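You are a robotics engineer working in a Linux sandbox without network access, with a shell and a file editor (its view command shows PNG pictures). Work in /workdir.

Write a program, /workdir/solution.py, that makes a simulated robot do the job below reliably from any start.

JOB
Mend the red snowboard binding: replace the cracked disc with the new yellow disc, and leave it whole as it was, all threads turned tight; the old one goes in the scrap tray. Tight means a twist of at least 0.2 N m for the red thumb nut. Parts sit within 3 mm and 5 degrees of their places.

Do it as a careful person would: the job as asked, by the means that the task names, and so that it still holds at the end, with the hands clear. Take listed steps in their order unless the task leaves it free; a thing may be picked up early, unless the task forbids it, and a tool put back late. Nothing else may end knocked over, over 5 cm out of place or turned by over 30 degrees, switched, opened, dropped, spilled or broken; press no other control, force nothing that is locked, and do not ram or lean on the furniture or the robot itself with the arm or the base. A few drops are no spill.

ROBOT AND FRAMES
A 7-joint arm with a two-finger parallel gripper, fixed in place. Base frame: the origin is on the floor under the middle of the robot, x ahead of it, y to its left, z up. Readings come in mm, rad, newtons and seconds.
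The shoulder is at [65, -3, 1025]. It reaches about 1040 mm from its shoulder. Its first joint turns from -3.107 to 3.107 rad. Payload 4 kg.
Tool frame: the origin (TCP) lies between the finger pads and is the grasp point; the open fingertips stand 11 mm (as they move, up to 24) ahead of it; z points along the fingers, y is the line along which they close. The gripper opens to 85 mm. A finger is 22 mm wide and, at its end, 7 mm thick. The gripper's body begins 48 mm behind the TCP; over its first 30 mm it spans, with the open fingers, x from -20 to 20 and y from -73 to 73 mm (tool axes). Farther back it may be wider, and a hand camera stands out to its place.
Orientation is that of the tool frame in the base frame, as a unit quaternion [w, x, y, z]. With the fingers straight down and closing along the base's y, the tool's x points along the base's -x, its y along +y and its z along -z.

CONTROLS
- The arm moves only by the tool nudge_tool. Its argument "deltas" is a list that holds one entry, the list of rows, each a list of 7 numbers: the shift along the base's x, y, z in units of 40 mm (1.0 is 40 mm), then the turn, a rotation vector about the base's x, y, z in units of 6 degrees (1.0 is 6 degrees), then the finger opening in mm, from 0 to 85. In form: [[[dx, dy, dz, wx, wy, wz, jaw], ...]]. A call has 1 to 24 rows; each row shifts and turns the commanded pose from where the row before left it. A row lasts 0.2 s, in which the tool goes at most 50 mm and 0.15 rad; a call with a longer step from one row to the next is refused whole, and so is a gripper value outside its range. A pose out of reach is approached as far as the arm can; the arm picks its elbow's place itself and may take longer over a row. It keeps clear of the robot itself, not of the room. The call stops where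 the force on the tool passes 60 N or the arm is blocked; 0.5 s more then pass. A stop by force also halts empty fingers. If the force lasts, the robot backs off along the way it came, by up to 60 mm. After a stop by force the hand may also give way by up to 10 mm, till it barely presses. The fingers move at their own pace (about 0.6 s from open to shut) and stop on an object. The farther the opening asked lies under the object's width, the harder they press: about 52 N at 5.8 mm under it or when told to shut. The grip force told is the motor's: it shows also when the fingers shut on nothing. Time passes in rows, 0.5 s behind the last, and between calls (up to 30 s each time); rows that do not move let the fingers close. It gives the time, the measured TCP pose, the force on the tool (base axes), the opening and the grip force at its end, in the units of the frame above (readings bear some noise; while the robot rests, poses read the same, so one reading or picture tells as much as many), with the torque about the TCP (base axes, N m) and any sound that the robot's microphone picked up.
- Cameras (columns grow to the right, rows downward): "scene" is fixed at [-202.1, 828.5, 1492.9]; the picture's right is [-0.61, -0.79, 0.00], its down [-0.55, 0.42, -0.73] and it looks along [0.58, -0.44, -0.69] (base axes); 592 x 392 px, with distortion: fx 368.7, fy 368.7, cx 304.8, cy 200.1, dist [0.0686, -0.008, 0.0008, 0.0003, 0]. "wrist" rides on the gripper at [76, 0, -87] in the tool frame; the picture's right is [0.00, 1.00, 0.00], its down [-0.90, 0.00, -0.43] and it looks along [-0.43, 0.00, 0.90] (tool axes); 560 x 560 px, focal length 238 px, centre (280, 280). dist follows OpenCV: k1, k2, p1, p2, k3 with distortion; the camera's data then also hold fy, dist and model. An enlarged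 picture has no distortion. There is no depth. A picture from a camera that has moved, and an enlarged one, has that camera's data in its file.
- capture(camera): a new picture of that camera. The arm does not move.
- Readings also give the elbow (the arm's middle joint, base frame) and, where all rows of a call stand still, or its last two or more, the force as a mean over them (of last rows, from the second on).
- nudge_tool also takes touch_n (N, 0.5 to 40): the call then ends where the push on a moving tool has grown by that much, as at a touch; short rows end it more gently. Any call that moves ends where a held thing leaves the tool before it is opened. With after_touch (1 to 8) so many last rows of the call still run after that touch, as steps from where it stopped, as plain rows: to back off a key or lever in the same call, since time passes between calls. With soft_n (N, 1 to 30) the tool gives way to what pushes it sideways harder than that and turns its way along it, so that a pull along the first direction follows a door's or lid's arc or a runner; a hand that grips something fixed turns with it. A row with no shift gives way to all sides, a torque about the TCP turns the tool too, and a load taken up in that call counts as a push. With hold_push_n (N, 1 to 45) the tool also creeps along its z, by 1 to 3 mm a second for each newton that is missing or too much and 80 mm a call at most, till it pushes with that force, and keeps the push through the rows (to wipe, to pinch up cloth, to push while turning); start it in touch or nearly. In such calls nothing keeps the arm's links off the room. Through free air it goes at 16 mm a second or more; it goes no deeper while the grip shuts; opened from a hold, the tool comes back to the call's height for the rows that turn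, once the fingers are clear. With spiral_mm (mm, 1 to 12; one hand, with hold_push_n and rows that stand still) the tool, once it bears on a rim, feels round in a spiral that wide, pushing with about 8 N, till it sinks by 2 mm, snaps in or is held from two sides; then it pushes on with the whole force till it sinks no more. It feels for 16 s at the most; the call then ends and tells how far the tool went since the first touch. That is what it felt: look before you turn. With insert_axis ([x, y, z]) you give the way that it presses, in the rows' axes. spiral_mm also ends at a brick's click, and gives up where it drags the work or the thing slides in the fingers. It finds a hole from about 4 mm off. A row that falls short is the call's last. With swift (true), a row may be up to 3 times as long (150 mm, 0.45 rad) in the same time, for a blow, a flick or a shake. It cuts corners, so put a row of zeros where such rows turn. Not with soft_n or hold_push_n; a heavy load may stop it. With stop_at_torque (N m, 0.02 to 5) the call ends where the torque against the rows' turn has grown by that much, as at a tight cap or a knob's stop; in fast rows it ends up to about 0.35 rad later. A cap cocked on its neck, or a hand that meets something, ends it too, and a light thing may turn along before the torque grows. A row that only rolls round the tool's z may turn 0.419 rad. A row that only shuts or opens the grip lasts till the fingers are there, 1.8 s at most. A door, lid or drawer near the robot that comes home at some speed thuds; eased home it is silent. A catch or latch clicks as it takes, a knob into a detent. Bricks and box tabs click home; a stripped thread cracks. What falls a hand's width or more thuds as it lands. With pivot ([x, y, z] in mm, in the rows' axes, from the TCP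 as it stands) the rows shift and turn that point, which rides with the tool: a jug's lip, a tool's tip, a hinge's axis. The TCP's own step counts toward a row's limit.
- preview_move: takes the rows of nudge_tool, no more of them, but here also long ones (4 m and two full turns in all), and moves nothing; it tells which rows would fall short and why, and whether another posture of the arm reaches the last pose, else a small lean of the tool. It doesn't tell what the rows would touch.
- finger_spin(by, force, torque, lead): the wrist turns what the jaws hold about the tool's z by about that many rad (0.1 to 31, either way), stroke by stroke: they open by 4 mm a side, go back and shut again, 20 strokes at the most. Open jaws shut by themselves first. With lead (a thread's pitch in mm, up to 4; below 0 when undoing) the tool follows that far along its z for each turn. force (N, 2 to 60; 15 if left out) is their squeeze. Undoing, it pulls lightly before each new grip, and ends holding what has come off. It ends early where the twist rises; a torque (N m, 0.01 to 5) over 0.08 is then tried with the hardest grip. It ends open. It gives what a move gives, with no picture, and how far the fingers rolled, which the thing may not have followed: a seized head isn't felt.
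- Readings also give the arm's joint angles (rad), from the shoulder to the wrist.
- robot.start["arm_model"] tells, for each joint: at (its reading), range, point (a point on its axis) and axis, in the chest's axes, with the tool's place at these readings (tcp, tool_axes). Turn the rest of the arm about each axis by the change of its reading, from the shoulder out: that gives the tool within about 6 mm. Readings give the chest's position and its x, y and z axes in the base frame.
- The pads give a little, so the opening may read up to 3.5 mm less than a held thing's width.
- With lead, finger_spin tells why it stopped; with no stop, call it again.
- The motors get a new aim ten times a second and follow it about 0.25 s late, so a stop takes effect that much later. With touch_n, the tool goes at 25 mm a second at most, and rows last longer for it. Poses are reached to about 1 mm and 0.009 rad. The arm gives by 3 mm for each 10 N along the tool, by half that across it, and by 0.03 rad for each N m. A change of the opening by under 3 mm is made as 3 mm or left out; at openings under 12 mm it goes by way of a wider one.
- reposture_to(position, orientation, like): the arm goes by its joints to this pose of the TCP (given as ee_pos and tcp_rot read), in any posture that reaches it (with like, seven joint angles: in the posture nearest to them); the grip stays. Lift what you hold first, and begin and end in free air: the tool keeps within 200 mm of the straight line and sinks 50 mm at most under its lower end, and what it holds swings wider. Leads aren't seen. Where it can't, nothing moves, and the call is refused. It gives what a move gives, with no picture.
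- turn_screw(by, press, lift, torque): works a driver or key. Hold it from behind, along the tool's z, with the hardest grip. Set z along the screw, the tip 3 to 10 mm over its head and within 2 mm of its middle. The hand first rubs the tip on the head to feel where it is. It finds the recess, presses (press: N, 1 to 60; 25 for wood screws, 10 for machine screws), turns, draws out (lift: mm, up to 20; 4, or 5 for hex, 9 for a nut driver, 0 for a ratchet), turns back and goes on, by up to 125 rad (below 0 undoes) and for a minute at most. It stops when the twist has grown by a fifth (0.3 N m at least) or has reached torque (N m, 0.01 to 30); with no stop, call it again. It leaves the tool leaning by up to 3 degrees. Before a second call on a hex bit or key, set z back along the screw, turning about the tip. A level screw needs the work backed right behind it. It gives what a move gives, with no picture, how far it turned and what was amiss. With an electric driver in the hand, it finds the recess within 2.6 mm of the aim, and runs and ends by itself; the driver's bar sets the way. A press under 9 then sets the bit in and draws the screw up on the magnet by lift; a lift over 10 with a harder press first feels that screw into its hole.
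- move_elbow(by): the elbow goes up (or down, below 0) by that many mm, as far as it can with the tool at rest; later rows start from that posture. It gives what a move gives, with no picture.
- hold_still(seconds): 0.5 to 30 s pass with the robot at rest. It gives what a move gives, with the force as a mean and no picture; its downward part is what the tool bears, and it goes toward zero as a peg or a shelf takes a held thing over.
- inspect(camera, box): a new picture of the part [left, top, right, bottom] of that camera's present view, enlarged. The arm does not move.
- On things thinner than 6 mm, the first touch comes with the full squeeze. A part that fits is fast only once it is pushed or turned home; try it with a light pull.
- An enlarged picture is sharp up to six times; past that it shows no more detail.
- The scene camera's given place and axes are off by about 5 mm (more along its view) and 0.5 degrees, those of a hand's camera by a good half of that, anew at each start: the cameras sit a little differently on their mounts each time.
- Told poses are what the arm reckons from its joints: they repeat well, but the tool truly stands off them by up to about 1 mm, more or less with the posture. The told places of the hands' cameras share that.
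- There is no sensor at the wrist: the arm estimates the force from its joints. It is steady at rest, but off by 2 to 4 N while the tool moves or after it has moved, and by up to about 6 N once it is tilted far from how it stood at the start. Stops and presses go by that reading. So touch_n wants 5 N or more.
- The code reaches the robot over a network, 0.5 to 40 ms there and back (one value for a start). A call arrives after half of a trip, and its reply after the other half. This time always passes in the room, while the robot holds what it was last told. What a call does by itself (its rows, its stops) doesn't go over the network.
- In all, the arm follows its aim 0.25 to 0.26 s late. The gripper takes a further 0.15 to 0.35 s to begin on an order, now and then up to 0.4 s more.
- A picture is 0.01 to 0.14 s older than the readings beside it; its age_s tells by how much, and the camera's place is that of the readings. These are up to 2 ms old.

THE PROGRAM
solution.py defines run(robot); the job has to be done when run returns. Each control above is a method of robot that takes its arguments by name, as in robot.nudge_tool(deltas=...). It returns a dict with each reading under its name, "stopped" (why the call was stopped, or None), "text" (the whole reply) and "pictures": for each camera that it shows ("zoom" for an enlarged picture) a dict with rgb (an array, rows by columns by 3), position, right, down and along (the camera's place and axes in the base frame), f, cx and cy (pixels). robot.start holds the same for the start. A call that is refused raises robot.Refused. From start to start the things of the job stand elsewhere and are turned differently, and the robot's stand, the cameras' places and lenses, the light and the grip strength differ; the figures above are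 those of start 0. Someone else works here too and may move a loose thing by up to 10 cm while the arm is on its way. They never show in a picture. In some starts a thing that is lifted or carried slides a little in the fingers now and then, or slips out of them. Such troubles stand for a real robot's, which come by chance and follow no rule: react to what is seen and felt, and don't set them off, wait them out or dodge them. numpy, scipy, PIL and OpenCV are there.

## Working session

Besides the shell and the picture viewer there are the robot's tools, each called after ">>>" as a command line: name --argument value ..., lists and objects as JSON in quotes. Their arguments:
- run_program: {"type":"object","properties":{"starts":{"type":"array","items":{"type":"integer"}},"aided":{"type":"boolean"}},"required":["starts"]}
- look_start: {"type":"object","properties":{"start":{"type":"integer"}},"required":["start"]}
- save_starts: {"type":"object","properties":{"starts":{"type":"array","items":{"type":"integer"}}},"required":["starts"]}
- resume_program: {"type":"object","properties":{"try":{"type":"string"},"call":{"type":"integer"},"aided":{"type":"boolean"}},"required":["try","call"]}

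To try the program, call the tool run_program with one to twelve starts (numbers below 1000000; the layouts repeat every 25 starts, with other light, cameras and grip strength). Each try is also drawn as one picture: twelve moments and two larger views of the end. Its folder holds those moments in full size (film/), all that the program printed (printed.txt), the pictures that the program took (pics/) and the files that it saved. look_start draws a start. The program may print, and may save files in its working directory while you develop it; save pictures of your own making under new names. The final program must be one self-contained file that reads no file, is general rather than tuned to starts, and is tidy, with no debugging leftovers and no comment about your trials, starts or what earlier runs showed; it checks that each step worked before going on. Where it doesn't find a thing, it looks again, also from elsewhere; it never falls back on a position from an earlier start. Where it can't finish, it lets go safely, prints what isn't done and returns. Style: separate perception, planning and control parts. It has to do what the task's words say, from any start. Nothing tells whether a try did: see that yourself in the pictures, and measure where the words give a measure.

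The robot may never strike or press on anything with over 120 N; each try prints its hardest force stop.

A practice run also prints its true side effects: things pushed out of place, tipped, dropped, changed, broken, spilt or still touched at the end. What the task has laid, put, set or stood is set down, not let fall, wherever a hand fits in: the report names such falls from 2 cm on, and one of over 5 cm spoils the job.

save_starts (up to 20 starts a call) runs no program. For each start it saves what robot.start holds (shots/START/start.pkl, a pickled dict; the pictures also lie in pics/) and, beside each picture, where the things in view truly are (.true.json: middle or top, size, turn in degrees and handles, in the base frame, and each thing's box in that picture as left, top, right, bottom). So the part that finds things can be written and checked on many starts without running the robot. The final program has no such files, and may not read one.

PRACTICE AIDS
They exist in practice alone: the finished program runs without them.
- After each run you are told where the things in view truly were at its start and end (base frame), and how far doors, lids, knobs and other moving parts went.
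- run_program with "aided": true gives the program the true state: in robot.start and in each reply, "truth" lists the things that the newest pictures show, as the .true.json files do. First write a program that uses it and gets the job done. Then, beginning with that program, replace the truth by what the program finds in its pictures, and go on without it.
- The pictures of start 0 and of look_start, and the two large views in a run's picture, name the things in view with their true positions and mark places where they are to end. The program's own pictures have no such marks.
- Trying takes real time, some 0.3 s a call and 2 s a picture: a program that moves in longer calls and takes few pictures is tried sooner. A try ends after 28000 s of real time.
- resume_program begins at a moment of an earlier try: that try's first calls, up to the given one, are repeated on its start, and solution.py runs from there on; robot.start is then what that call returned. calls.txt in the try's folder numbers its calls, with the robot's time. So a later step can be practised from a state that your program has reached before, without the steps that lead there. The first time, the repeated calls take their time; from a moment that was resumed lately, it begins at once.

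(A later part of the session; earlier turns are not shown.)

```bash
cd /workdir; cat src/a_head.py src/b_mesh.py src/c_parts.py src/cc_grips.py
```

```text
"""Replace the cracked disc of the red snowboard binding by the yellow one.

Lengths are in mm, angles in degrees, poses are 4 x 4 matrices.  The bench frame has its origin
on the board's top under the middle of the disc, x toward the heel, y toward the nose and z up.
Each part is modelled in that frame as it sits in the whole binding, so "in place" is the identity.
"""
from collections import namedtuple
from functools import cached_property, lru_cache, partial

import cv2
import numpy as np
from scipy.interpolate import CubicSpline
from scipy.spatial import cKDTree
from scipy.spatial.transform import Rotation


class Trouble(Exception):
    """A step did not work and could not be put right."""


class Slipped(Exception):
    """The part is no longer in the fingers."""


# ================================================================ geometry

HOME = np.eye(4)


def ranked(costs, things):
    return sorted(zip(costs, things), key=lambda pair: pair[0])


def shift(x=0.0, y=0.0, z=0.0):
    pose = np.eye(4)
    pose[:3, 3] = x, y, z
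    return pose


def spin(vector):
    """Rotation by a rotation vector given in degrees."""
    pose = np.eye(4)
    pose[:3, :3] = cv2.Rodrigues(np.radians(np.array(vector, float)))[0]
    return pose


def rot_x(angle):
    return spin((angle, 0, 0))


def rot_y(angle):
    return spin((0, angle, 0))


def rot_z(angle):
    return spin((0, 0, angle))


def yaws(period, step=15):
    return [rot_z(yaw) for yaw in range(0, period, step)]


def all_turns(count=72, step=24):
    """Turns spread evenly over all the ways in which a thing can lie."""
    return [rot_z(yaw) @ rot_y(np.degrees(np.arccos(1 - (2 * k + 1) / count))) @ rot_z(137.5 * k)
            for k in range(count) for yaw in range(0, 360, step)]


def screw(values):
    """The pose made of a shift and a rotation vector, six numbers in all."""
    return shift(*values[:3]) @ spin(values[3:])


def inv(pose):
    return np.linalg.inv(pose)


def apply(pose, points):
    return np.asarray(points, float) @ pose[:3, :3].T + pose[:3, 3]


def about(point, turn):
    """The rotation `turn` made about a point."""
    return shift(*point) @ turn @ shift(*-np.asarray(point, float))


def rotvec(pose):
    return Rotation.from_matrix(pose[:3, :3]).as_rotvec(degrees=True)


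def length(vector):
    return float(np.linalg.norm(vector))


def unit(vectors):
    vectors = np.asarray(vectors, float)
    return vectors / np.maximum(np.linalg.norm(vectors, axis=-1, keepdims=True), 1e-9)


def heading(vector):
    return float(np.degrees(np.arctan2(vector[1], vector[0])))


def tilt_of(pose):
    return float(np.degrees(np.arccos(np.clip(pose[2, 2], -1, 1))))


def wrap(angle, period=360):
    return (angle + period / 2) % period - period / 2


def raised(pose, height):
    return shift(0, 0, height) @ pose


def backed(tool, distance):
    return tool @ shift(0, 0, -distance)


def apart(first, second, point=(0, 0, 0)):
    """How far two poses differ: in mm at a point of theirs, and in degrees."""
    return length(apply(first, point) - apply(second, point)), length(rotvec(first @ inv(second)))


def within(first, second, distance, angle, point=(0, 0, 0)):
    return bool(np.all(np.less(apart(first, second, point), (distance, angle))))
# ================================================================ shapes of the parts

OPEN_AIR, RED, YELLOW, BEIGE, PALE, DARK, GREY, METAL, SLOT, DECK, SUN, HAND = range(12)


class Mesh:
    """Closed triangle surfaces with a material for each triangle, and their edges."""

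    def __init__(self, solids):
        self.solids = solids
        points, faces, materials = [], [], []
        count = 0
        for solid_points, solid_faces, material in solids:
            points.append(solid_points)
            faces.append(solid_faces + count)
            materials.append(np.full(len(solid_faces), material))
            count += len(solid_points)
        self.points = np.vstack(points)
        self.faces = np.vstack(faces)
        self.materials = np.concatenate(materials)
        sides = np.sort(self.faces[:, [0, 1, 1, 2, 2, 0]].reshape(-1, 2), axis=1)
        order = np.lexsort(sides.T)
        self.edges = sides[order[::2]]
        self.edge_faces = order.reshape(-1, 2) // 3
        self.middle = (self.points.min(0) + self.points.max(0)) / 2
        self.radius = float(np.linalg.norm(self.points - self.middle, axis=1).max())

    @cached_property
    def cloud(self):
        """Points all over the surface, about 3 mm apart."""
        points = []
        for a, b, c in self.points[self.faces[self.materials != SUN]]:
            u, v = (np.linspace(0, 1, int(length(side) / 2.5) + 2) for side in (b - a, c - a))
            u, v = np.meshgrid(u, v)
            points += [a + np.outer(u[u + v <= 1], b - a) + np.outer(v[u + v <= 1], c - a),
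                       np.linspace(b, c, int(length(c - b) / 2.5) + 2)]
        points = np.vstack(points)
        cells = np.round(points / 2.5).astype(np.int64) @ (1, 1 << 12, 1 << 24)
        return points[np.unique(cells, return_index=True)[1]]


def joined(bodies):
    """One mesh made of several placed ones."""
    return Mesh([(apply(pose, points), faces, material)
                 for mesh, pose in bodies for points, faces, material in mesh.solids])


def loft(rings, material):
    """The solid through a series of convex rings with equally many corners."""
    rings = np.asarray(rings, float)
    count, corners = rings.shape[:2]
    index = np.arange(count * corners).reshape(count, corners)
    after = np.roll(index, -1, axis=1)
    faces = [np.stack([index[:-1], after[:-1], after[1:]], -1).reshape(-1, 3),
             np.stack([index[:-1], after[1:], index[1:]], -1).reshape(-1, 3)]
    for k in range(1, corners - 1):
        faces.append([index[0, [0, k + 1, k]], index[-1, [0, k, k + 1]]])
    faces = np.vstack(faces)
    points = rings.reshape(-1, 3)
    if np.linalg.det(points[faces]).sum() < 0:
        faces = faces[:, ::-1]
    return points, faces, material


def prism(outline, bottom, top, material, pose=np.eye(4)):
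    return loft([apply(pose, [(x, y, z) for x, y in outline]) for z in (bottom, top)], material)


def block(x, y, half_x, half_y, bottom, top, material, pose=np.eye(4)):
    outline = [(x + i * half_x, y + j * half_y) for i, j in ((-1, -1), (1, -1), (1, 1), (-1, 1))]
    return prism(outline, bottom, top, material, pose)


def turned(x, profile, material, steps=6):
    """A round solid with an upright axis; the profile lists heights and radii."""
    return loft([[(u, v, z) for u, v in circle(x, radius, steps)] for z, radius in profile], material)


def rounded(x, y, half_x, half_y, radius, steps=6):
    """Outline of a rectangle with round corners."""
    outline = []
    for quarter, (i, j) in enumerate(((1, 1), (-1, 1), (-1, -1), (1, -1))):
        for angle in np.radians(90 * quarter + 90 * (np.arange(steps) + 0.5) / steps):
            outline.append((x + i * (half_x - radius) + radius * np.cos(angle),
                            y + j * (half_y - radius) + radius * np.sin(angle)))
    return outline


def circle(x, radius, steps=6):
    return rounded(x, 0, radius, radius, radius, steps)


def mirrored(rows):
    """A series of points from the plane y = 0 outward, completed by its mirror image."""
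    rows = np.array(rows, float)
    return np.vstack([rows[:0:-1] * (1, -1, 1), rows])


TABLE, BOARD_SIDE = -32.0, 97.0
STRAP_X, HIGHBACK_X, SOCKET_Y = -34.8, 39.3, 62.5
FLANGE_BOTTOM, FLANGE_TOP, BAR_TOP = 5.3, 7.7, 17.0
STUD_X, NUT_HEIGHT, PITCH = 25.0, 10.0, 1.0
WALL = 3.9
HIGHBACK_FOOT = mirrored([(90.4, 0, 35.5), (89.4, 12.7, 35.5), (86.7, 25.8, 35.5), (81.8, 37.8, 35.5),
                          (75.7, 47.9, 35.5), (68.2, 55.7, 35.5), (58.8, 61.8, 35.5), (46.8, 64.2, 35.5)])
HIGHBACK_RIM = mirrored([(106.4, 0, 136.6), (105.2, 12.7, 136.6), (101.8, 24.7, 136.2), (94.5, 36.7, 128.4),
                         (83.9, 47.1, 105.9), (68.4, 57.4, 67.8), (62.4, 60.5, 58.2), (45.8, 64.7, 55.8)])


def tabs(x):
    return [block(x, side * SOCKET_Y, 8.8, 1.8, 18.2, 44.2, DARK) for side in (-1, 1)]


def baseplate_mesh():
    solids = [prism(rounded(4.2, 0, 90.4, 52.3, 21.2, 4), 0, 5, DARK)]
    for side in (-1, 1):
        solids.append(block(2.2, side * 53.8, 61.5, 5.7, 5, 17, DARK))
        for x in (STRAP_X, HIGHBACK_X):
            solids += [block(x, side * SOCKET_Y, 13.8, 6.3, 17.8, 32.8, RED),
                       block(x, side * SOCKET_Y, 9.7, 2.6, 31.8, 32.85, SLOT),
                       block(x, side * SOCKET_Y, 13.8, 6.3, 5, 17.8, DARK)]
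    for x in (-64.2, 68.2):
        solids.append(turned(x, ((5, 4), (10.6, 4), (14, 1.9)), RED, 3))
    return Mesh(solids)


def highback_mesh():
    foot, rim = HIGHBACK_FOOT, HIGHBACK_RIM
    out = WALL * unit(np.cross(np.gradient(foot, axis=0), (0, 0, 1)))
    cushion = block(-2.05, 0, 2.05, 15.2, 0, 58.3, GREY, shift(92.3, 0, 74.3) @ rot_y(9.2))
    return Mesh([loft(np.stack([foot, rim, rim - out, foot - out], 1), RED), cushion] + tabs(HIGHBACK_X))


def strap_mesh():
    knots = mirrored([(22.2, 0, 93.9), (21.2, 16.5, 92.4), (18.8, 31.8, 87.8), (15.6, 44.6, 80.6),
                      (12.5, 54.9, 70.9), (9.5, 62.2, 57.5), (8.7, 64.5, 44.3)])
    edge = CubicSpline(np.arange(13), knots)(np.linspace(0, 12, 25))
    half, arch = edge * (1, 0, 0), edge * (0, 1, 1) + (STRAP_X, 0, 0)
    inward = 7.1 * unit(np.cross(np.gradient(arch, axis=0), (1, 0, 0)))
    band = loft(np.stack([arch - half, arch + half, arch + half + inward, arch - half + inward], 1), RED)
    buckles = [block(0, 0, 6.8, 11.3, -2.3, 2.3, METAL, shift(STRAP_X, side * 55.9, 73.9) @ rot_x(-side * 49.1))
               for side in (-1, 1)]
    return Mesh([band] + buckles + tabs(STRAP_X))


def footbed_mesh():
    widths = [(-83.4, 23.6), (-69.4, 37.6), (-44.8, 37.7), (-14.5, 26.8), (30, 26.8), (59.1, 30.4), (82.2, 27.8),
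              (92.8, 12.6)]
    sole = loft([[(x, -y, 28.9), (x, y, 28.9), (x, y, 33.9), (x, -y, 33.9)] for x, y in widths], GREY)
    stripes = [block(x, 0, 1.6, 20.1, 33, 34, RED) for x in (-68.3, -60.3, -52.3, 51.8, 59.8)]
    return Mesh([sole, block(-67, 0, 13.6, 21.8, 5, 28.9, GREY), block(68.3, 0, 12.8, 21.7, 5, 28.9, GREY)] + stripes)


def disc_mesh(material):
    holes = [prism(circle(side * STUD_X, 3.4, 3), BAR_TOP - 1, BAR_TOP + 0.15, DARK) for side in (-1, 1)]
    return Mesh([prism(circle(0, 43.9, 10), FLANGE_BOTTOM, FLANGE_TOP, material),
                 prism(circle(0, 38), 0.5, FLANGE_BOTTOM, material),
                 prism(rounded(0, 0, 40.4, 15.3, 15.3), FLANGE_TOP, BAR_TOP + 0.1, material)] + holes)


def nut_mesh():
    return Mesh([turned(0, ((0, 11.2), (1, 12.1), (9, 12.1), (10, 11.7)), RED), prism(circle(0, 3.2, 3), -0.05, 10.05, SLOT)])


def studs_mesh():
    return Mesh([prism(circle(side * STUD_X, 2.6, 3), 0, 23, METAL) for side in (-1, 1)])


def tray_mesh():
    """The tray with its walls drawn in, since only its brim makes a sharp outline."""
    foot, brim, lip, floor = (np.insert(rounded(0, 0, 75 - inset, 62.5 - inset, radius, 3), 2, z, axis=1)
                              for inset, radius, z in ((15, 4, 0), (0, 12, 23.5), (3, 9, 23.5), (14, 4, 4)))
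    sections = np.stack([foot, brim, lip, floor], 1)
    return Mesh([loft([foot, floor], PALE), loft(sections[:7], PALE), loft(sections[[6, 7, 8, 9, 10, 11, 0]], PALE)])


def bench_mesh():
    """The snowboard with its painted sun, its clamps and the blue binding."""
    nose = np.array([(0, 0, 98.5), (160, 0, 100), (345, 0, 110), (380, 5, 109), (410, 14, 98), (435, 24, 68), (452, 36, 15)])
    sections = np.vstack([nose[:0:-1] * (-1, 1, 1), nose]) - (160, 0, 0)
    solids = [loft([[(-x, y, z - 10), (x, y, z - 10), (x, y, z), (-x, y, z)] for y, z, x in sections], DECK),
              prism(circle(0, 38), -1, 0.3, SUN, shift(44, 190, 3.5) @ rot_x(5.3))]
    solids += [(points - (0, 320, 0), faces, DECK) for mesh in (baseplate_mesh(), footbed_mesh(), highback_mesh(), strap_mesh())
               for points, faces, _ in mesh.solids]
    return Mesh(solids + [block(x, y, 16, 18, TABLE, 12, DECK) for x in (-116, 116) for y in (141, -461)])


def ground(points):
    """The height of the board or the table under these points."""
    return np.where((np.abs(points[:, 0]) < BOARD_SIDE) & (points[:, 1] < 240), 0, TABLE)


def tip_reach(jaw):
    """How far the fingertips stand ahead of the TCP at this opening."""
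    return 11 + 57.15 * (np.sqrt(1 - (jaw / 114.3 - 0.094) ** 2) - 0.76)


@lru_cache(maxsize=None)
def hand_mesh(jaw, spare=0):
    """The gripper at this opening in the tool frame, with some mm to spare all round."""
    y, z = jaw / 2, tip_reach(jaw)
    solids = [block(0, 0, 23 + spare, 39 + spare, -100, spare - 48, HAND)]
    links = [(z - 10 + 4 * spare, 8, y + 6, y + 9 + 3 * spare), (z - 28, 14, y + 5, y + 21), (z - 38, 20, y + 4, y + 32),
             (-62, 20, min(y + 4, 5), max(y + 34, 60)), (-100, 20, 5, 73)]
    for side in (-1, 1):
        solids.append(block(0, side * (y + 3.5 + spare / 2), 11 + spare, 3.5 + spare, z - 38, z + spare, HAND))
        solids.append(loft([[(i * (x + spare), side * edge, h) for i, edge in
                             ((-1, inner), (1, inner), (1, outer + 2 * spare), (-1, outer + 2 * spare))]
                            for h, x, inner, outer in links], HAND))
    return Mesh(solids)


def wrist_mesh():
    """The camera and the arm's last links, in the tool frame."""
    return Mesh([block(50, 0, 50, 46, -130, -72, HAND), prism(circle(0, 50, 3), -360, -80, HAND)])
# ================================================================ the parts and the ways to hold them

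DOWNWARD = np.diag([1.0, -1.0, -1.0, 1.0])
NUT_OVER = raised(DOWNWARD, NUT_HEIGHT)
Grip = namedtuple("Grip", "pose width opening cost")


def hand_pose(point, facing, tilt=0.0):
    """Fingers down with the camera's side toward `facing`, the tips swung that way by `tilt`."""
    return shift(*point) @ rot_z(facing) @ rot_y(-tilt) @ DOWNWARD


def swung(pose, width, opening, swings, cost=0):
    """A grip, also swung about the line along which the fingers close, and with the camera on the other side."""
    return [Grip(pose @ about((0, 0, 5), rot_y(swing)) @ rot_z(flip), width, opening, cost + abs(swing) + flip / 20)
            for swing in swings for flip in (0, 180)]


def low_grip(floor, facing, tilt, width, opening, cost=0, back=0):
    """A grip on something low, drawn `back` from its middle, with the pads' lowest corner at the height `floor`."""
    pose = hand_pose((0, 0, 0), facing, tilt) @ shift(np.clip(tilt / 2.5, -10, 10) - back, 0, -tip_reach(width))
    lowest = apply(pose, [(x, 0, tip_reach(width)) for x in (-11, 11)])[:, 2].min()
    return Grip(raised(pose, floor - lowest), width, opening, cost + abs(tilt) + 2 * abs(back))


def carried_over(grips, turn):
    return [grip._replace(pose=turn @ grip.pose) for grip in grips]


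def wall_grips(places):
    """Grips from all round on a thin wall, at places given by a point, the wall's normal and its thickness."""
    grips = []
    for point, normal, width in places:
        across = shift(*point) @ rot_z(heading(normal) - 90) @ rot_x(np.degrees(np.arcsin(unit(normal)[2])))
        grips += [Grip(backed(across @ rot_y(swing) @ rot_z(flip), tip_reach(width) - 9), width, width + 15, 0)
                  for swing in range(0, 360, 8) for flip in (0, 180)]
    return grips


def strap_grips():
    return swung(hand_pose((STRAP_X, 0, 90), 90), 43.5, 62, (0, -15, 15, -30, 30, -45, 45))


def strap_wall_grips():
    legs = [((STRAP_X + x, side * y, z), (0, side, up), width) for side in (1, -1) for x in (-5, 5)
            for y, z, up, width in ((60.1, 50, 0.16, 7), (62.5, 33, 0, 3.6))]
    return wall_grips(legs + [((STRAP_X + x, 0, 88.2), (0, 0, 1), 11.5) for x in (-15, 15)])


def highback_grips():
    grips = []
    for side in (1, -1):
        wing = shift(89.3, -36.7 * side, 112.6) @ spin((23.4 * side, -4.7, 0)) @ hand_pose((0, 0, 0), 62 * side)
        grips += swung(wing, 6, 30, (0, -8, 8, -16, 16, -30, 30, -45, 45), cost=1 - side)
    return grips


def highback_wall_grips():
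    wings = [((x, side * y, z), (out, side, down), 5) for side in (1, -1)
             for x, y, z, out, down in ((52, 61.3, 50, 0.22, 0), (60.4, 59.2, 50, 0.4, 0), (66, 55.2, 58, 0.8, -0.06),
                                        (81, 46, 92, 1.45, -0.2))]
    tabs = [((HIGHBACK_X, side * SOCKET_Y, 33), (0, 1, 0), 3.6) for side in (1, -1)]
    return wall_grips(wings + tabs + [((102, 0, 125), (1, 0, -0.16), 5), ((90, 0, 45), (1, 0, -0.16), 5)])


def footbed_grips(places):
    return [grip for x, width, opening in places
            for grip in swung(hand_pose((x, 0, 34), 0), width, opening, (0, -15, 15, -30, 30, -45, 45))]


def baseplate_grips():
    return [grip for x in (STRAP_X, HIGHBACK_X) for side in (1, -1)
            for grip in swung(hand_pose((x, side * SOCKET_Y, 45), 0), 12.6, 26, (0, -15, 15))]


def disc_grips(tilts=(0, 10, 20, 25, 30, 35, 40, 45, 50, -15, -30)):
    return ([low_grip(FLANGE_TOP + 0.6, facing, tilt, 30, 43) for facing in (0, 180) for tilt in tilts]
            + [low_grip(FLANGE_TOP - 0.9, facing + askew, tilt, 80, 85, 20 + abs(askew))
               for facing in (90, 270) for askew in (0, -15, 15) for tilt in tilts])


def spare_disc_grips():
    spigot = [low_grip(0.6 - FLANGE_BOTTOM, facing, tilt, 76, 85) for facing in range(0, 360, 20) for tilt in (0, 25, 45, 55)]
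    return disc_grips((56, 62, 68)) + carried_over(spigot, DOWNWARD)


def nut_grips(leans):
    return [low_grip(1.8, facing, tilt, 24, 34, back=back) for facing in range(0, 360, 10) for tilt, back in leans]


class Part:
    """A thing of the job, where it belongs, and what is known of it now."""

    def __init__(self, name, mesh, material, pose=HOME, grips=(), spare_grips=(), twins=(HOME,), park=None,
                 entry=0.0, slack=9.0):
        self.name, self.mesh, self.material = name, mesh, material
        self.grips = list(grips)                # those with which it can be fitted
        self.spare_grips = list(spare_grips)    # those that serve only to stand it up
        self.twins = list(twins)                # turns after which it looks the same
        self.home = HOME if pose is None else pose
        self.park = park        # where it waits while the binding is open
        self.entry = entry      # how high over its place it first meets what takes it
        self.slack = slack      # how far it can slide down in the fingers and still be held
        self.pose = pose        # None while it has not been found
        self.fast = pose is not None
        self.sighting = None    # a grip, and how far a fit from there is off

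    @property
    def middle(self):
        return apply(self.pose, self.mesh.middle)

    def height_over(self, goal):
        return self.middle[2] - apply(goal, self.mesh.middle)[2]

    def note(self, pose, last):
        """Of the poses that look like the one seen, take the nearest to the last, and in doubt the upright one."""
        self.pose = min((pose @ twin for twin in self.twins), key=lambda twin: apart(twin, last)[1] + tilt_of(twin) / 3)

    def gap(self, point, pose):
        """How near to a point the part comes in this pose, seen from above."""
        return np.linalg.norm((apply(pose, self.mesh.cloud) - point)[:, :2], axis=1).min()

    def mistrust(self, missed):
        """Make the grips at the place where one has missed a later choice."""
        for grips in (self.grips, self.spare_grips):
            grips[:] = [grip._replace(cost=grip.cost + 12 * max(1 - apart(grip.pose, missed.pose)[0] / 30, 0))
                        for grip in grips]

    def is_over_home(self):
        """Whether it is in or just over its place."""
        return length((self.middle - apply(self.home, self.mesh.middle))[:2]) < 6 and tilt_of(self.pose) < 12


def edge_stands():
    """Where the highback can stand: on its rim, with its tabs hanging over an edge of the board."""
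    return [shift(0, y, 0) @ rot_z(turn) @ shift(-54.2 - edge, 0, -35.5)
            for y, edge in ((-160, 98.5), (128, 109)) for turn in (0, 180)]


def thumb_nut(home, park):
    twins = [turn @ side for turn in yaws(360, 2) for side in (HOME, NUT_OVER)]
    leaning = nut_grips([(12, 10), (-12, -10), (24, 9), (-24, -9), (36, 5), (-36, -5), (50, 2)])
    spare = leaning + carried_over(nut_grips([(0, 0), (55, 0), (62, 0)]), NUT_OVER)
    return Part("thumb nut", nut_mesh(), RED, home, nut_grips([(0, 0), (0, 6), (0, -6)]), spare, twins, park, entry=6)


class Bench:
    """All that is known of the workplace."""

    def __init__(self):
        self.board = Part("board", joined([(bench_mesh(), HOME), (studs_mesh(), HOME)]), DECK)
        self.baseplate = Part("baseplate", baseplate_mesh(), RED, grips=baseplate_grips())
        self.strap = Part("strap", strap_mesh(), RED, HOME, strap_grips(), strap_wall_grips(),
                          (HOME, about((STRAP_X, 0, 0), rot_z(180))), shift(105, -160, -18.2), entry=15, slack=28)
        self.highback = Part("highback", highback_mesh(), RED, HOME, highback_grips(), highback_wall_grips(),
                             park=edge_stands()[0], entry=15, slack=45)
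        self.footbed = Part("footbed", footbed_mesh(), RED, HOME, footbed_grips([(10, 54, 74)]),
                            footbed_grips([(10, 54, 64), (66, 60, 70), (-57, 75, 85)]), park=shift(0, 135, -5),
                            entry=9, slack=28)
        self.nuts = [thumb_nut(shift(x, 0, BAR_TOP), shift(0, y, 0)) for x, y in ((STUD_X, -120), (-STUD_X, -185))]
        self.old_disc = Part("cracked disc", disc_mesh(BEIGE), BEIGE, HOME, disc_grips(), spare_disc_grips(), entry=23)
        self.new_disc = Part("yellow disc", disc_mesh(YELLOW), YELLOW, None, disc_grips(), spare_disc_grips(), entry=23)
        self.tray = Part("scrap tray", tray_mesh(), PALE, None)
        self.binding = [self.baseplate, self.old_disc, *self.nuts, self.footbed, self.highback, self.strap]
        self.parts = [self.board, *self.binding, self.new_disc, self.tray]

    def neighbours(self, part):
        """The loose parts near a part, the nearest first."""
        loose = [other for other in (*self.nuts, self.strap, self.footbed) if other is not part and not other.fast]
        gaps = [other.gap(part.middle, other.pose) for other in loose]
        return [other for gap, other in ranked(gaps, loose) if gap < part.mesh.radius + 70]

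    def bodies(self, *without):
        """The placed meshes of all parts but these."""
        return [(part.mesh, part.pose) for part in self.parts if part.pose is not None and part not in without]
```

```bash
cd /workdir; cat src/d_vision.py src/e_eyes.py
```

```text
# ================================================================ perception: pictures and model fits

HUES = {RED: 3, YELLOW: 4, BEIGE: 5, PALE: 6}


def hue_scores(rgb):
    """How red, yellow, beige and pale each pixel is, from 0 to 1."""
    r, g, b = np.moveaxis(rgb, -1, 0)
    red = (r - g - np.abs(g - b)) / (r + 25)
    yellow = (g - b - 0.6 * np.abs(r - g)) / (np.maximum(r, g) + 25)
    beige = np.minimum(yellow * 2.2, (0.42 - yellow) * 4)
    light = np.maximum(np.maximum(r, g), b)
    pale = np.minimum((np.minimum(np.minimum(r, g), b) / (light + 1) - 0.74) / 0.1, (light - 100) / 40)
    return np.clip(np.dstack([red / 0.45, (yellow - 0.1) / 0.25, beige / 0.35, pale]), 0, 1)


class View:
    """A picture with its pinhole camera; `tool` and `jaw` tell where the hand stood in it."""

    def __init__(self, picture, pose, balance=(1, 1, 1), tool=None, jaw=None):
        self.pose, self.tool, self.jaw = pose, tool, jaw
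        self.f = float(picture["f"])
        self.centre = np.array([picture["cx"], picture["cy"]], float) - 0.5
        rgb = np.asarray(picture["rgb"])[..., :3]
        if picture.get("dist") is not None:
            lens = np.array([[self.f, 0, self.centre[0]], [0, picture.get("fy", self.f), self.centre[1]], [0, 0, 1]])
            plain = lens.copy()
            plain[1, 1] = self.f
            rgb = cv2.undistort(rgb, lens, np.array(picture["dist"], float), None, plain)
        rgb = cv2.GaussianBlur(rgb.astype(np.float32), (0, 0), 0.6) * np.float32(balance)
        self.image = np.dstack([rgb, hue_scores(rgb)]).astype(np.float32)
        self.size = np.array(rgb.shape[1::-1])

    def hue(self, material):
        return self.image[..., HUES[material]]

    def pixels(self, local):
        """Pixels of points given in the camera's frame."""
        return local[..., :2] / np.maximum(local[..., 2:], 1e-3) * self.f + self.centre

    def project(self, points):
        return self.pixels(apply(inv(self.pose), points))

    def rays(self, pixels):
        flat = (np.asarray(pixels, float) - self.centre) / self.f
        return np.concatenate([flat, np.ones(flat.shape[:-1] + (1,))], -1)

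    def on_level(self, pixels, z):
        """Where the pixels' rays meet the level z."""
        rays = self.rays(pixels) @ self.pose[:3, :3].T
        return self.pose[:3, 3] + rays * (z - self.pose[2, 3]) / np.minimum(rays[..., 2:], -1e-3)

    def scale(self, point):
        """Pixels per mm at that point."""
        return self.f / max(apply(inv(self.pose), point)[2], 20)

    def holds(self, pixels, margin=0):
        return np.all((pixels >= margin) & (pixels <= self.size - 1 - margin), axis=-1)

    def sample(self, pixels):
        """Colour and hue scores at an array (n, m, 2) of pixel places."""
        where = np.asarray(pixels, np.float32)
        return np.dstack([cv2.remap(part, where, None, cv2.INTER_LINEAR, borderMode=cv2.BORDER_REPLICATE)
                          for part in (self.image[..., :3], self.image[..., 3:])])

    def hand(self):
        return [] if self.tool is None else [(hand_mesh(round(self.jaw), 1), self.tool)]


class Cover:
    """Tells which surface of a set of placed meshes a camera's rays meet first."""

    def __init__(self, view, bodies):
        corners, materials = [np.zeros((0, 3, 3))], [np.zeros(0, int)]
        for mesh, pose in bodies:
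            triangles = apply(inv(view.pose) @ pose, mesh.points)[mesh.faces]
            facing = np.linalg.det(triangles) < -1e-6
            corners.append(triangles[facing])
            materials.append(mesh.materials[facing])
        corners = np.concatenate(corners)
        self.view = view
        self.materials = np.append(np.concatenate(materials), OPEN_AIR)
        self.walls = np.cross(corners, np.roll(corners, -1, axis=1)).astype(np.float32)
        self.volumes = np.linalg.det(corners).astype(np.float32)

    def first(self, pixels):
        """Depth and material of the nearest surface at each pixel."""
        rays = self.view.rays(pixels).astype(np.float32)
        a, b, c = (rays @ self.walls[:, k].T for k in range(3))
        depth = np.full((len(rays), len(self.materials)), 1e6, np.float32)
        depth[:, -1] = 1e5
        row, face = np.nonzero((a <= 0) & (b <= 0) & (c <= 0))
        depth[row, face] = self.volumes[face] / np.minimum(a[row, face] + b[row, face] + c[row, face], -1e-6)
        nearest = depth.argmin(1)
        return depth[np.arange(len(rays)), nearest], self.materials[nearest]

    def chart(self, grid):
        """The material seen at each point of a grid of pixels."""
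        parts = np.array_split(grid.reshape(-1, 2), grid.size // 8000 + 1)
        return np.concatenate([self.first(part)[1] for part in parts]).reshape(grid.shape[:2])


class Outline:
    """Points on the visible contours of one placed mesh, and the picture's edges next to them."""

    def __init__(self, view, mesh, pose, cover, spacing=4.0):
        local = apply(inv(view.pose) @ pose, mesh.points)
        facing = np.linalg.det(local[mesh.faces]) < 0
        pair = facing[mesh.edge_faces]
        chosen = (pair[:, 0] != pair[:, 1]) & (local[mesh.edges, 2].min(1) > 15)
        edges = mesh.edges[chosen]
        faces = np.where(pair[chosen, 0], mesh.edge_faces[chosen, 0], mesh.edge_faces[chosen, 1])
        flat = view.pixels(local)
        along = flat[edges[:, 1]] - flat[edges[:, 0]]
        normals = unit(along[:, ::-1] * (1, -1))
        inward = flat[mesh.faces[faces]].mean(1) - flat[edges[:, 0]]
        normals *= np.where((normals * inward).sum(1) > 0, -1, 1)[:, None]
        ends = np.concatenate([[0], np.cumsum(np.minimum(np.linalg.norm(along, axis=1), 600))])
        marks = np.arange(spacing / 2, ends[-1], max(spacing, ends[-1] / 900))
        which = np.searchsorted(ends, marks) - 1
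        share = ((marks - ends[which]) / np.diff(ends)[which])[:, None]
        seen = local[edges[which, 0]] * (1 - share) + local[edges[which, 1]] * share
        pixels, normals = view.pixels(seen), normals[which]
        outside = cover.first(pixels + 2.5 * normals)
        keep = (view.holds(pixels, 4) & (cover.first(pixels)[0] > seen[:, 2] - 0.7)
                & (outside[1] != HAND) & (outside[1] != mesh.materials[faces[which]])
                & ((outside[0] > seen[:, 2] - 8) | (outside[1] == OPEN_AIR)))
        self.view, self.ends, self.share = view, edges[which][keep], share[keep]
        self.points = mesh.points[self.ends[:, 0]] * (1 - self.share) + mesh.points[self.ends[:, 1]] * self.share
        self.pixels, self.normals = pixels[keep], normals[keep]
        self.inside, self.outside = mesh.materials[faces[which]][keep], outside[1][keep]
        self.hued = np.isin(self.inside, list(HUES)) | np.isin(self.outside, list(HUES))
        self.hued &= ~np.isin(self.inside, (SLOT, METAL)) & (self.outside != METAL)
        self.found = np.zeros(len(self.points), bool)
        self.targets = self.pixels

    def search(self, reach):
        """Find each point's edge within `reach` pixels: by hue where a side has one, else by contrast."""
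        if not len(self.points):
            return self
        step = 0.5 if reach <= 8 else 1.0
        gap = 2
        offsets = np.arange(-round(reach / step) - 3 * gap, round(reach / step) + 3 * gap + 1) * step
        line = self.pixels[:, None] + self.normals[:, None] * offsets[:, None]
        across = self.normals[:, None, ::-1] * (1, -1)
        profile = sum(self.view.sample(line + k * across) for k in (-1.2, 0, 1.2)) / 3
        contrast = np.linalg.norm(profile[:, gap:-3 * gap, :3] - profile[:, 3 * gap:-gap, :3], axis=2)
        drop = profile[:, :-4 * gap] - profile[:, 4 * gap:]
        offsets = offsets[2 * gap:-2 * gap]
        strength = contrast / (25 + 0.3 * profile[:, 2 * gap:-2 * gap, :3].max(2))
        for side, sign in ((self.outside, -1), (self.inside, 1)):
            for material, channel in HUES.items():
                rows = self.hued & (side == material)
                strength[rows] = sign * drop[rows, :, channel]
        rows = np.arange(len(strength))
        best = (strength * np.exp(-0.5 * (offsets / reach) ** 2)).argmax(1)
        near = np.abs(offsets - offsets[best, None]) <= 1.6
        peak = np.where(near, contrast, 0).argmax(1)
        inner = np.clip(peak, 1, len(offsets) - 2)
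        before, top, after = (contrast[rows, inner + k] for k in (-1, 0, 1))
        fraction = np.clip(0.5 * (after - before) / np.maximum(2 * top - before - after, 1e-3), -1, 1)
        self.targets = self.pixels + self.normals * (offsets[inner] + fraction * step)[:, None]
        self.found = (strength[rows, best] > 0.2) & (peak == inner) & (self.hued | (reach <= 4))
        return self

    def misses(self, in_camera):
        """Pixel distances to the found edges if the mesh has this pose in the camera's frame."""
        return ((self.view.pixels(apply(in_camera, self.points)) - self.targets) * self.normals).sum(1)


def solve(residuals, values, spread, scale, rounds=3):
    """Robust Gauss-Newton; `spread` is how far each unknown is expected to lie from zero."""
    values, prior = np.array(values, float), np.diag(1 / np.square(spread))
    for _ in range(rounds):
        now = residuals(values)
        slopes = np.stack([(residuals(values + 0.01 * axis) - now) / 0.01 for axis in np.eye(len(values))], 1)
        weights = 1 / (1 + (now / scale) ** 2) / max(scale, 1.5) ** 2
        values -= np.linalg.solve(slopes.T @ (slopes * weights[:, None]) + prior,
                                  slopes.T @ (weights * now) + prior @ values)
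    return values


def fit(views, mesh, pose, others, spread, reach, pivot=None, camera_spread=None):
    """Move a mesh from `pose` until its outlines lie on the pictures' edges, up to `reach` mm away.

    `spread` tells how far it may shift and turn in the frame `pivot`; with `camera_spread` the
    views' camera is moved on its mount as well.  Gives the pose, the share of the outline that
    agrees, and the camera's correction.
    """
    pivot = shift(*apply(pose, mesh.middle)) if pivot is None else pivot
    relative, cameras = inv(pivot) @ pose, [view.pose for view in views]
    spread = np.concatenate([spread, camera_spread or []])
    values = np.zeros(len(spread))

    def split(values):
        return pivot @ screw(values[:6]) @ relative, screw(values[6:]) if camera_spread else HOME

    def misses(values):
        pose, mount = split(values)
        return np.concatenate([outline.misses(inv(camera @ mount) @ pose)[outline.found]
                               for outline, camera in zip(outlines, cameras)])

    reaches = [reach * 0.6 ** step for step in range(12) if reach * 0.6 ** step > 1] + [1, 1]
    for reach in reaches:
        outlines, widths = [], []
        for view in views:
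            widths.append(max(3.0, reach * view.scale(pivot[:3, 3])))
            cover = Cover(view, [(mesh, pose)] + others + view.hand())
            outlines.append(Outline(view, mesh, pose, cover).search(widths[-1]))
        if sum(outline.found.sum() for outline in outlines) < 12:
            return pose, 0.0, HOME
        values = solve(misses, values, spread, max(widths) / 4)
        pose, mount = split(values)
        for view, camera in zip(views, cameras):
            view.pose = camera @ mount
    agrees = [(outline.found & (np.abs(outline.misses(inv(view.pose) @ pose)) < width / 2))[outline.hued]
              for outline, view, width in zip(outlines, views, widths)]
    agrees = np.concatenate(agrees)
    return pose, float(agrees.sum() / (len(agrees) + 5)), mount


def pixel_grid(middle, pitch, count):
    steps = np.arange(-count, count + 1) * pitch
    return np.stack(np.meshgrid(middle[0] + steps, middle[1] + steps), -1)


def grown(mask, radius):
    disc = cv2.getStructuringElement(cv2.MORPH_ELLIPSE, (2 * radius + 1,) * 2)
    return cv2.dilate(mask.astype(np.uint8), disc).astype(np.float32)


def unexplained(view, material, others, grid, pitch):
    """On a grid of pixels: the hue that neither known things nor the hand account for, and where one can tell."""
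    chart = Cover(view, others + view.hand()).chart(grid)
    known = np.isin(chart, (material, HAND, SUN, DECK if material == PALE else SUN))
    clear = (1 - grown(known, 1)) * view.holds(grid)
    hue = cv2.GaussianBlur(view.hue(material), (0, 0), max(pitch / 2.5, 0.3))
    return cv2.remap(hue, grid.astype(np.float32), None, cv2.INTER_LINEAR) * clear, clear


def spots(view, mesh, material, others, level, allowed, count=6):
    """Points at about that level where the view shows most of the hue unexplained."""
    pitch = 3
    grid = pixel_grid(view.size / 2, pitch, view.size.max() // (2 * pitch))
    hue = unexplained(view, material, others, grid, pitch)[0]
    points = view.on_level(grid, level)
    hue = np.where(allowed(points) & (hue > 0.45), hue, 0)
    found = []
    for _ in range(count):
        row, column = np.unravel_index(cv2.GaussianBlur(hue, (0, 0), 3).argmax(), hue.shape)
        near = np.linalg.norm(points - points[row, column], axis=2) < 1.4 * mesh.radius
        if hue[near].sum() < 2:
            break
        found.append(np.average(points[near], axis=0, weights=hue[near]))
        hue[near] = 0
    return found


def first_met(view, bodies, point):
    """The point, or a place just over whatever known thing hides it from the camera."""
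    depth = Cover(view, bodies).first(view.project([point]))[0][0]
    local = apply(inv(view.pose), point)
    return apply(view.pose, local * min(1, (depth - 5) / local[2]))


class Matcher:
    """Slides the picture of a mesh over the hue that one view shows round a point."""

    def __init__(self, view, mesh, material, others, point):
        self.view, self.mesh, self.material, self.point = view, mesh, material, point
        self.pitch = max(1.25 * mesh.radius * view.scale(point) / 36, 0.7)
        self.count = int(1.25 * mesh.radius * view.scale(point) / self.pitch) + 4
        self.grid = pixel_grid(view.project(point), self.pitch, 2 * self.count)
        self.hue, self.clear = unexplained(view, material, others, self.grid, self.pitch)

    def best(self, turn):
        """For the mesh turned this way: the best likeness, 0 to 1, and the ray on which its middle then lies."""
        inner = slice(self.count, -self.count)
        pose = shift(*self.point) @ turn @ shift(*-self.mesh.middle)
        chart = Cover(self.view, [(self.mesh, pose)]).chart(self.grid[inner, inner])
        shape = cv2.GaussianBlur((chart == self.material).astype(np.float32), (0, 0), 0.6)
        shared, shown, round_it = (cv2.matchTemplate(image, template, cv2.TM_CCORR) for image, template in (
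            (self.hue, shape), (self.clear, shape), (self.hue, grown(chart != OPEN_AIR, 4))))
        likeness = 2 * shared / (0.75 * shown + 0.25 * shape.sum() + round_it + 3)
        row, column = np.unravel_index(likeness.argmax(), likeness.shape)
        ray = self.view.pose[:3, :3] @ self.view.rays(self.grid[row + self.count, column + self.count])
        return float(likeness[row, column]), unit(ray)


def guesses(views, mesh, material, others, point, turns, level=None):
    """Poses near a point for each of the turns, the likeliest first; `level` is the height of the mesh's middle."""
    matchers = [Matcher(view, mesh, material, others, point) for view in views]
    found = []
    for turn in turns:
        scores, rays = zip(*(matcher.best(turn) for matcher in matchers))
        across = [np.eye(3) - np.outer(ray, ray) for ray in rays]
        upright = np.diag([0, 0, 1e-3 if level is None else 1e3])
        middle = np.linalg.solve(sum(across) + upright, sum(plane @ view.pose[:3, 3] for plane, view in zip(across, views))
                                 + upright @ (0, 0, point[2] if level is None else level))
        found.append((float(np.mean(scores)), shift(*middle) @ turn @ shift(*-mesh.middle)))
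    return sorted(found, key=lambda guess: -guess[0])
ON_LEVEL = [8, 8, 0.3, 0.3, 0.3, 8]
UPRIGHT = [10, 10, 10, 0.3, 0.3, 15]
ANYHOW = [10, 10, 10, 15, 15, 15]
IN_FINGERS = [6, 0.7, 6, 2, 8, 2]
CERTAIN, SURE, SURE_OF_TRAY, SURE_IN_HAND = 0.82, 0.7, 0.62, 0.55     # shares of an outline that must agree


def recognise(views, mesh, material, others, point, turns, spread, level=None, tries=4):
    """The best pose of a mesh near a point, starting from the given turns, and how well it agrees."""
    fits = [fit(views, mesh, pose, others, spread, mesh.radius / 8 + 2)[:2]
            for _, pose in guesses(views, mesh, material, others, point, turns, level)[:tries]]
    return max(((pose, agreement * any(is_in_sight(view, mesh, pose, others) for view in views))
                for pose, agreement in fits), key=lambda found: found[1])


def is_in_sight(view, mesh, pose, others):
    """Whether a fair part of a mesh in this pose is not hidden by other things."""
    local = apply(inv(view.pose) @ pose, mesh.cloud[::len(mesh.cloud) // 200])
    return np.mean(Cover(view, others).first(view.pixels(local))[0] > local[:, 2] - 2) > 0.4


def recognise_anyhow(views, mesh, material, others, point):
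    """Like `recognise`, for a thing that may have fallen over in any way."""
    def likeliest(turns, count, angle):
        poses = [pose for _, pose in guesses(views, mesh, material, others, point, turns)]
        poses.sort(key=partial(is_sunk, mesh))
        return distinct([shift(*-pose[:3, 3]) @ pose for pose in poses], count, angle)

    turns = all_turns()
    for keep, step in ((24, 12), (16, 8), (10, 5)):
        best = likeliest(turns, keep, 2 * step)
        turns = best + [spin(step * axis) @ turn for turn in best for axis in np.vstack([np.eye(3), -np.eye(3)])]
    pose, agreement = recognise(views, mesh, material, others, point, likeliest(turns, 8, 15), ANYHOW, tries=8)
    return pose, 0.0 if is_sunk(mesh, pose) else agreement


def is_sunk(mesh, pose):
    """Whether a mesh in this pose would lie in the board or the table rather than on them."""
    points = apply(pose, mesh.cloud[::10])
    return np.mean(points[:, 2] < ground(points) - 12) > 0.15


def distinct(turns, count, angle):
    """The first so many turns that differ from each other by more than an angle."""
    kept = []
    for turn in turns:
        if len(kept) < count and all(apart(turn, other)[1] > angle for other in kept):
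            kept.append(turn)
    return kept


def find_binding(view, mesh, level, allowed):
    """The pose of the whole binding standing at about that level, or None."""
    found = [guesses([view], mesh, RED, [], point, yaws(360), level + mesh.middle[2])[0]
             for point in spots(view, mesh, RED, [], level + mesh.middle[2], allowed)]
    likeness, pose = max(found, key=lambda guess: guess[0], default=(0, None))
    return fit([view], mesh, pose, [], [20, 20, 10, 0.05, 0.05, 10], 15)[0] if likeness > 0.55 else None


def find_in_hand(view, mesh, pose, others):
    """The pose of a held mesh that may have slid and swung from `pose`, and how well it agrees."""
    best = (pose, 0.0)
    for swing in (0, 7, -7, 15, -15, 25, -25, 35, -35, 45, -45):
        for slide in (0, 7, 14, 21, 28):
            start = shift(0, 0, -slide) @ view.tool @ rot_y(swing) @ inv(view.tool) @ pose
            found = fit([view], mesh, start, others, IN_FINGERS, 5, pivot=view.tool)[:2]
            best = max(best, found, key=lambda found: found[1])
            if best[1] > SURE:
                return best
    return best


def grey_balance(views, bodies):
    """Gains for red, green and blue that make the grey surfaces look grey."""
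    colours = []
    for view in views:
        grid = pixel_grid(view.size / 2, 6, 45)
        colours.append(view.sample(grid)[Cover(view, bodies + view.hand()).chart(grid) == GREY, :3])
    grey = np.median(np.vstack(colours), axis=0)
    return grey.mean() / grey


def camera_pose(picture):
    pose = shift(*picture["position"])
    pose[:3, :3] = np.transpose([picture["right"], picture["down"], picture["along"]])
    return pose


class Eyes:
    """Takes pictures and knows where they were taken from."""

    def __init__(self, arm):
        self.arm, self.lens = arm, arm.robot.start["pictures"]["wrist"]
        self.mount = inv(arm.tool) @ camera_pose(self.lens)
        self.balance = np.ones(3)

    def scene(self):
        picture = self.arm.robot.capture(camera="scene")["pictures"]["scene"]
        return View(picture, inv(self.arm.frame) @ camera_pose(picture))

    def wrist(self, points=None, spare=12):
        """The hand camera's whole view, or an enlargement of the points with some mm to spare."""
        self.arm.rest(1)
        camera = self.arm.tool @ self.mount
        if points is None:
            reply = self.arm.robot.capture(camera="wrist")
        else:
            reply = self.arm.robot.inspect(camera="wrist", box=self.box(apply(inv(camera), points), spare))
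        picture = reply["pictures"]["wrist" if points is None else "zoom"]
        return View(picture, camera, self.balance, self.arm.tool, self.arm.width)

    def box(self, local, spare):
        """A square of the view round points given in the camera's frame."""
        size = min(np.shape(self.lens["rgb"])[:2])
        scale = self.lens["f"] / np.maximum(local[:, 2:], 30)
        pixels = local[:, :2] * scale + (self.lens["cx"], self.lens["cy"])
        low, high = np.clip((pixels - spare * scale).min(0), 0, size), np.clip((pixels + spare * scale).max(0), 0, size)
        side = int(np.clip((high - low).max(), size / 6, size - 2))
        corner = np.clip((low + high - side) / 2, 0, size - side).astype(int).tolist()
        return corner + [corner[0] + side, corner[1] + side]
```

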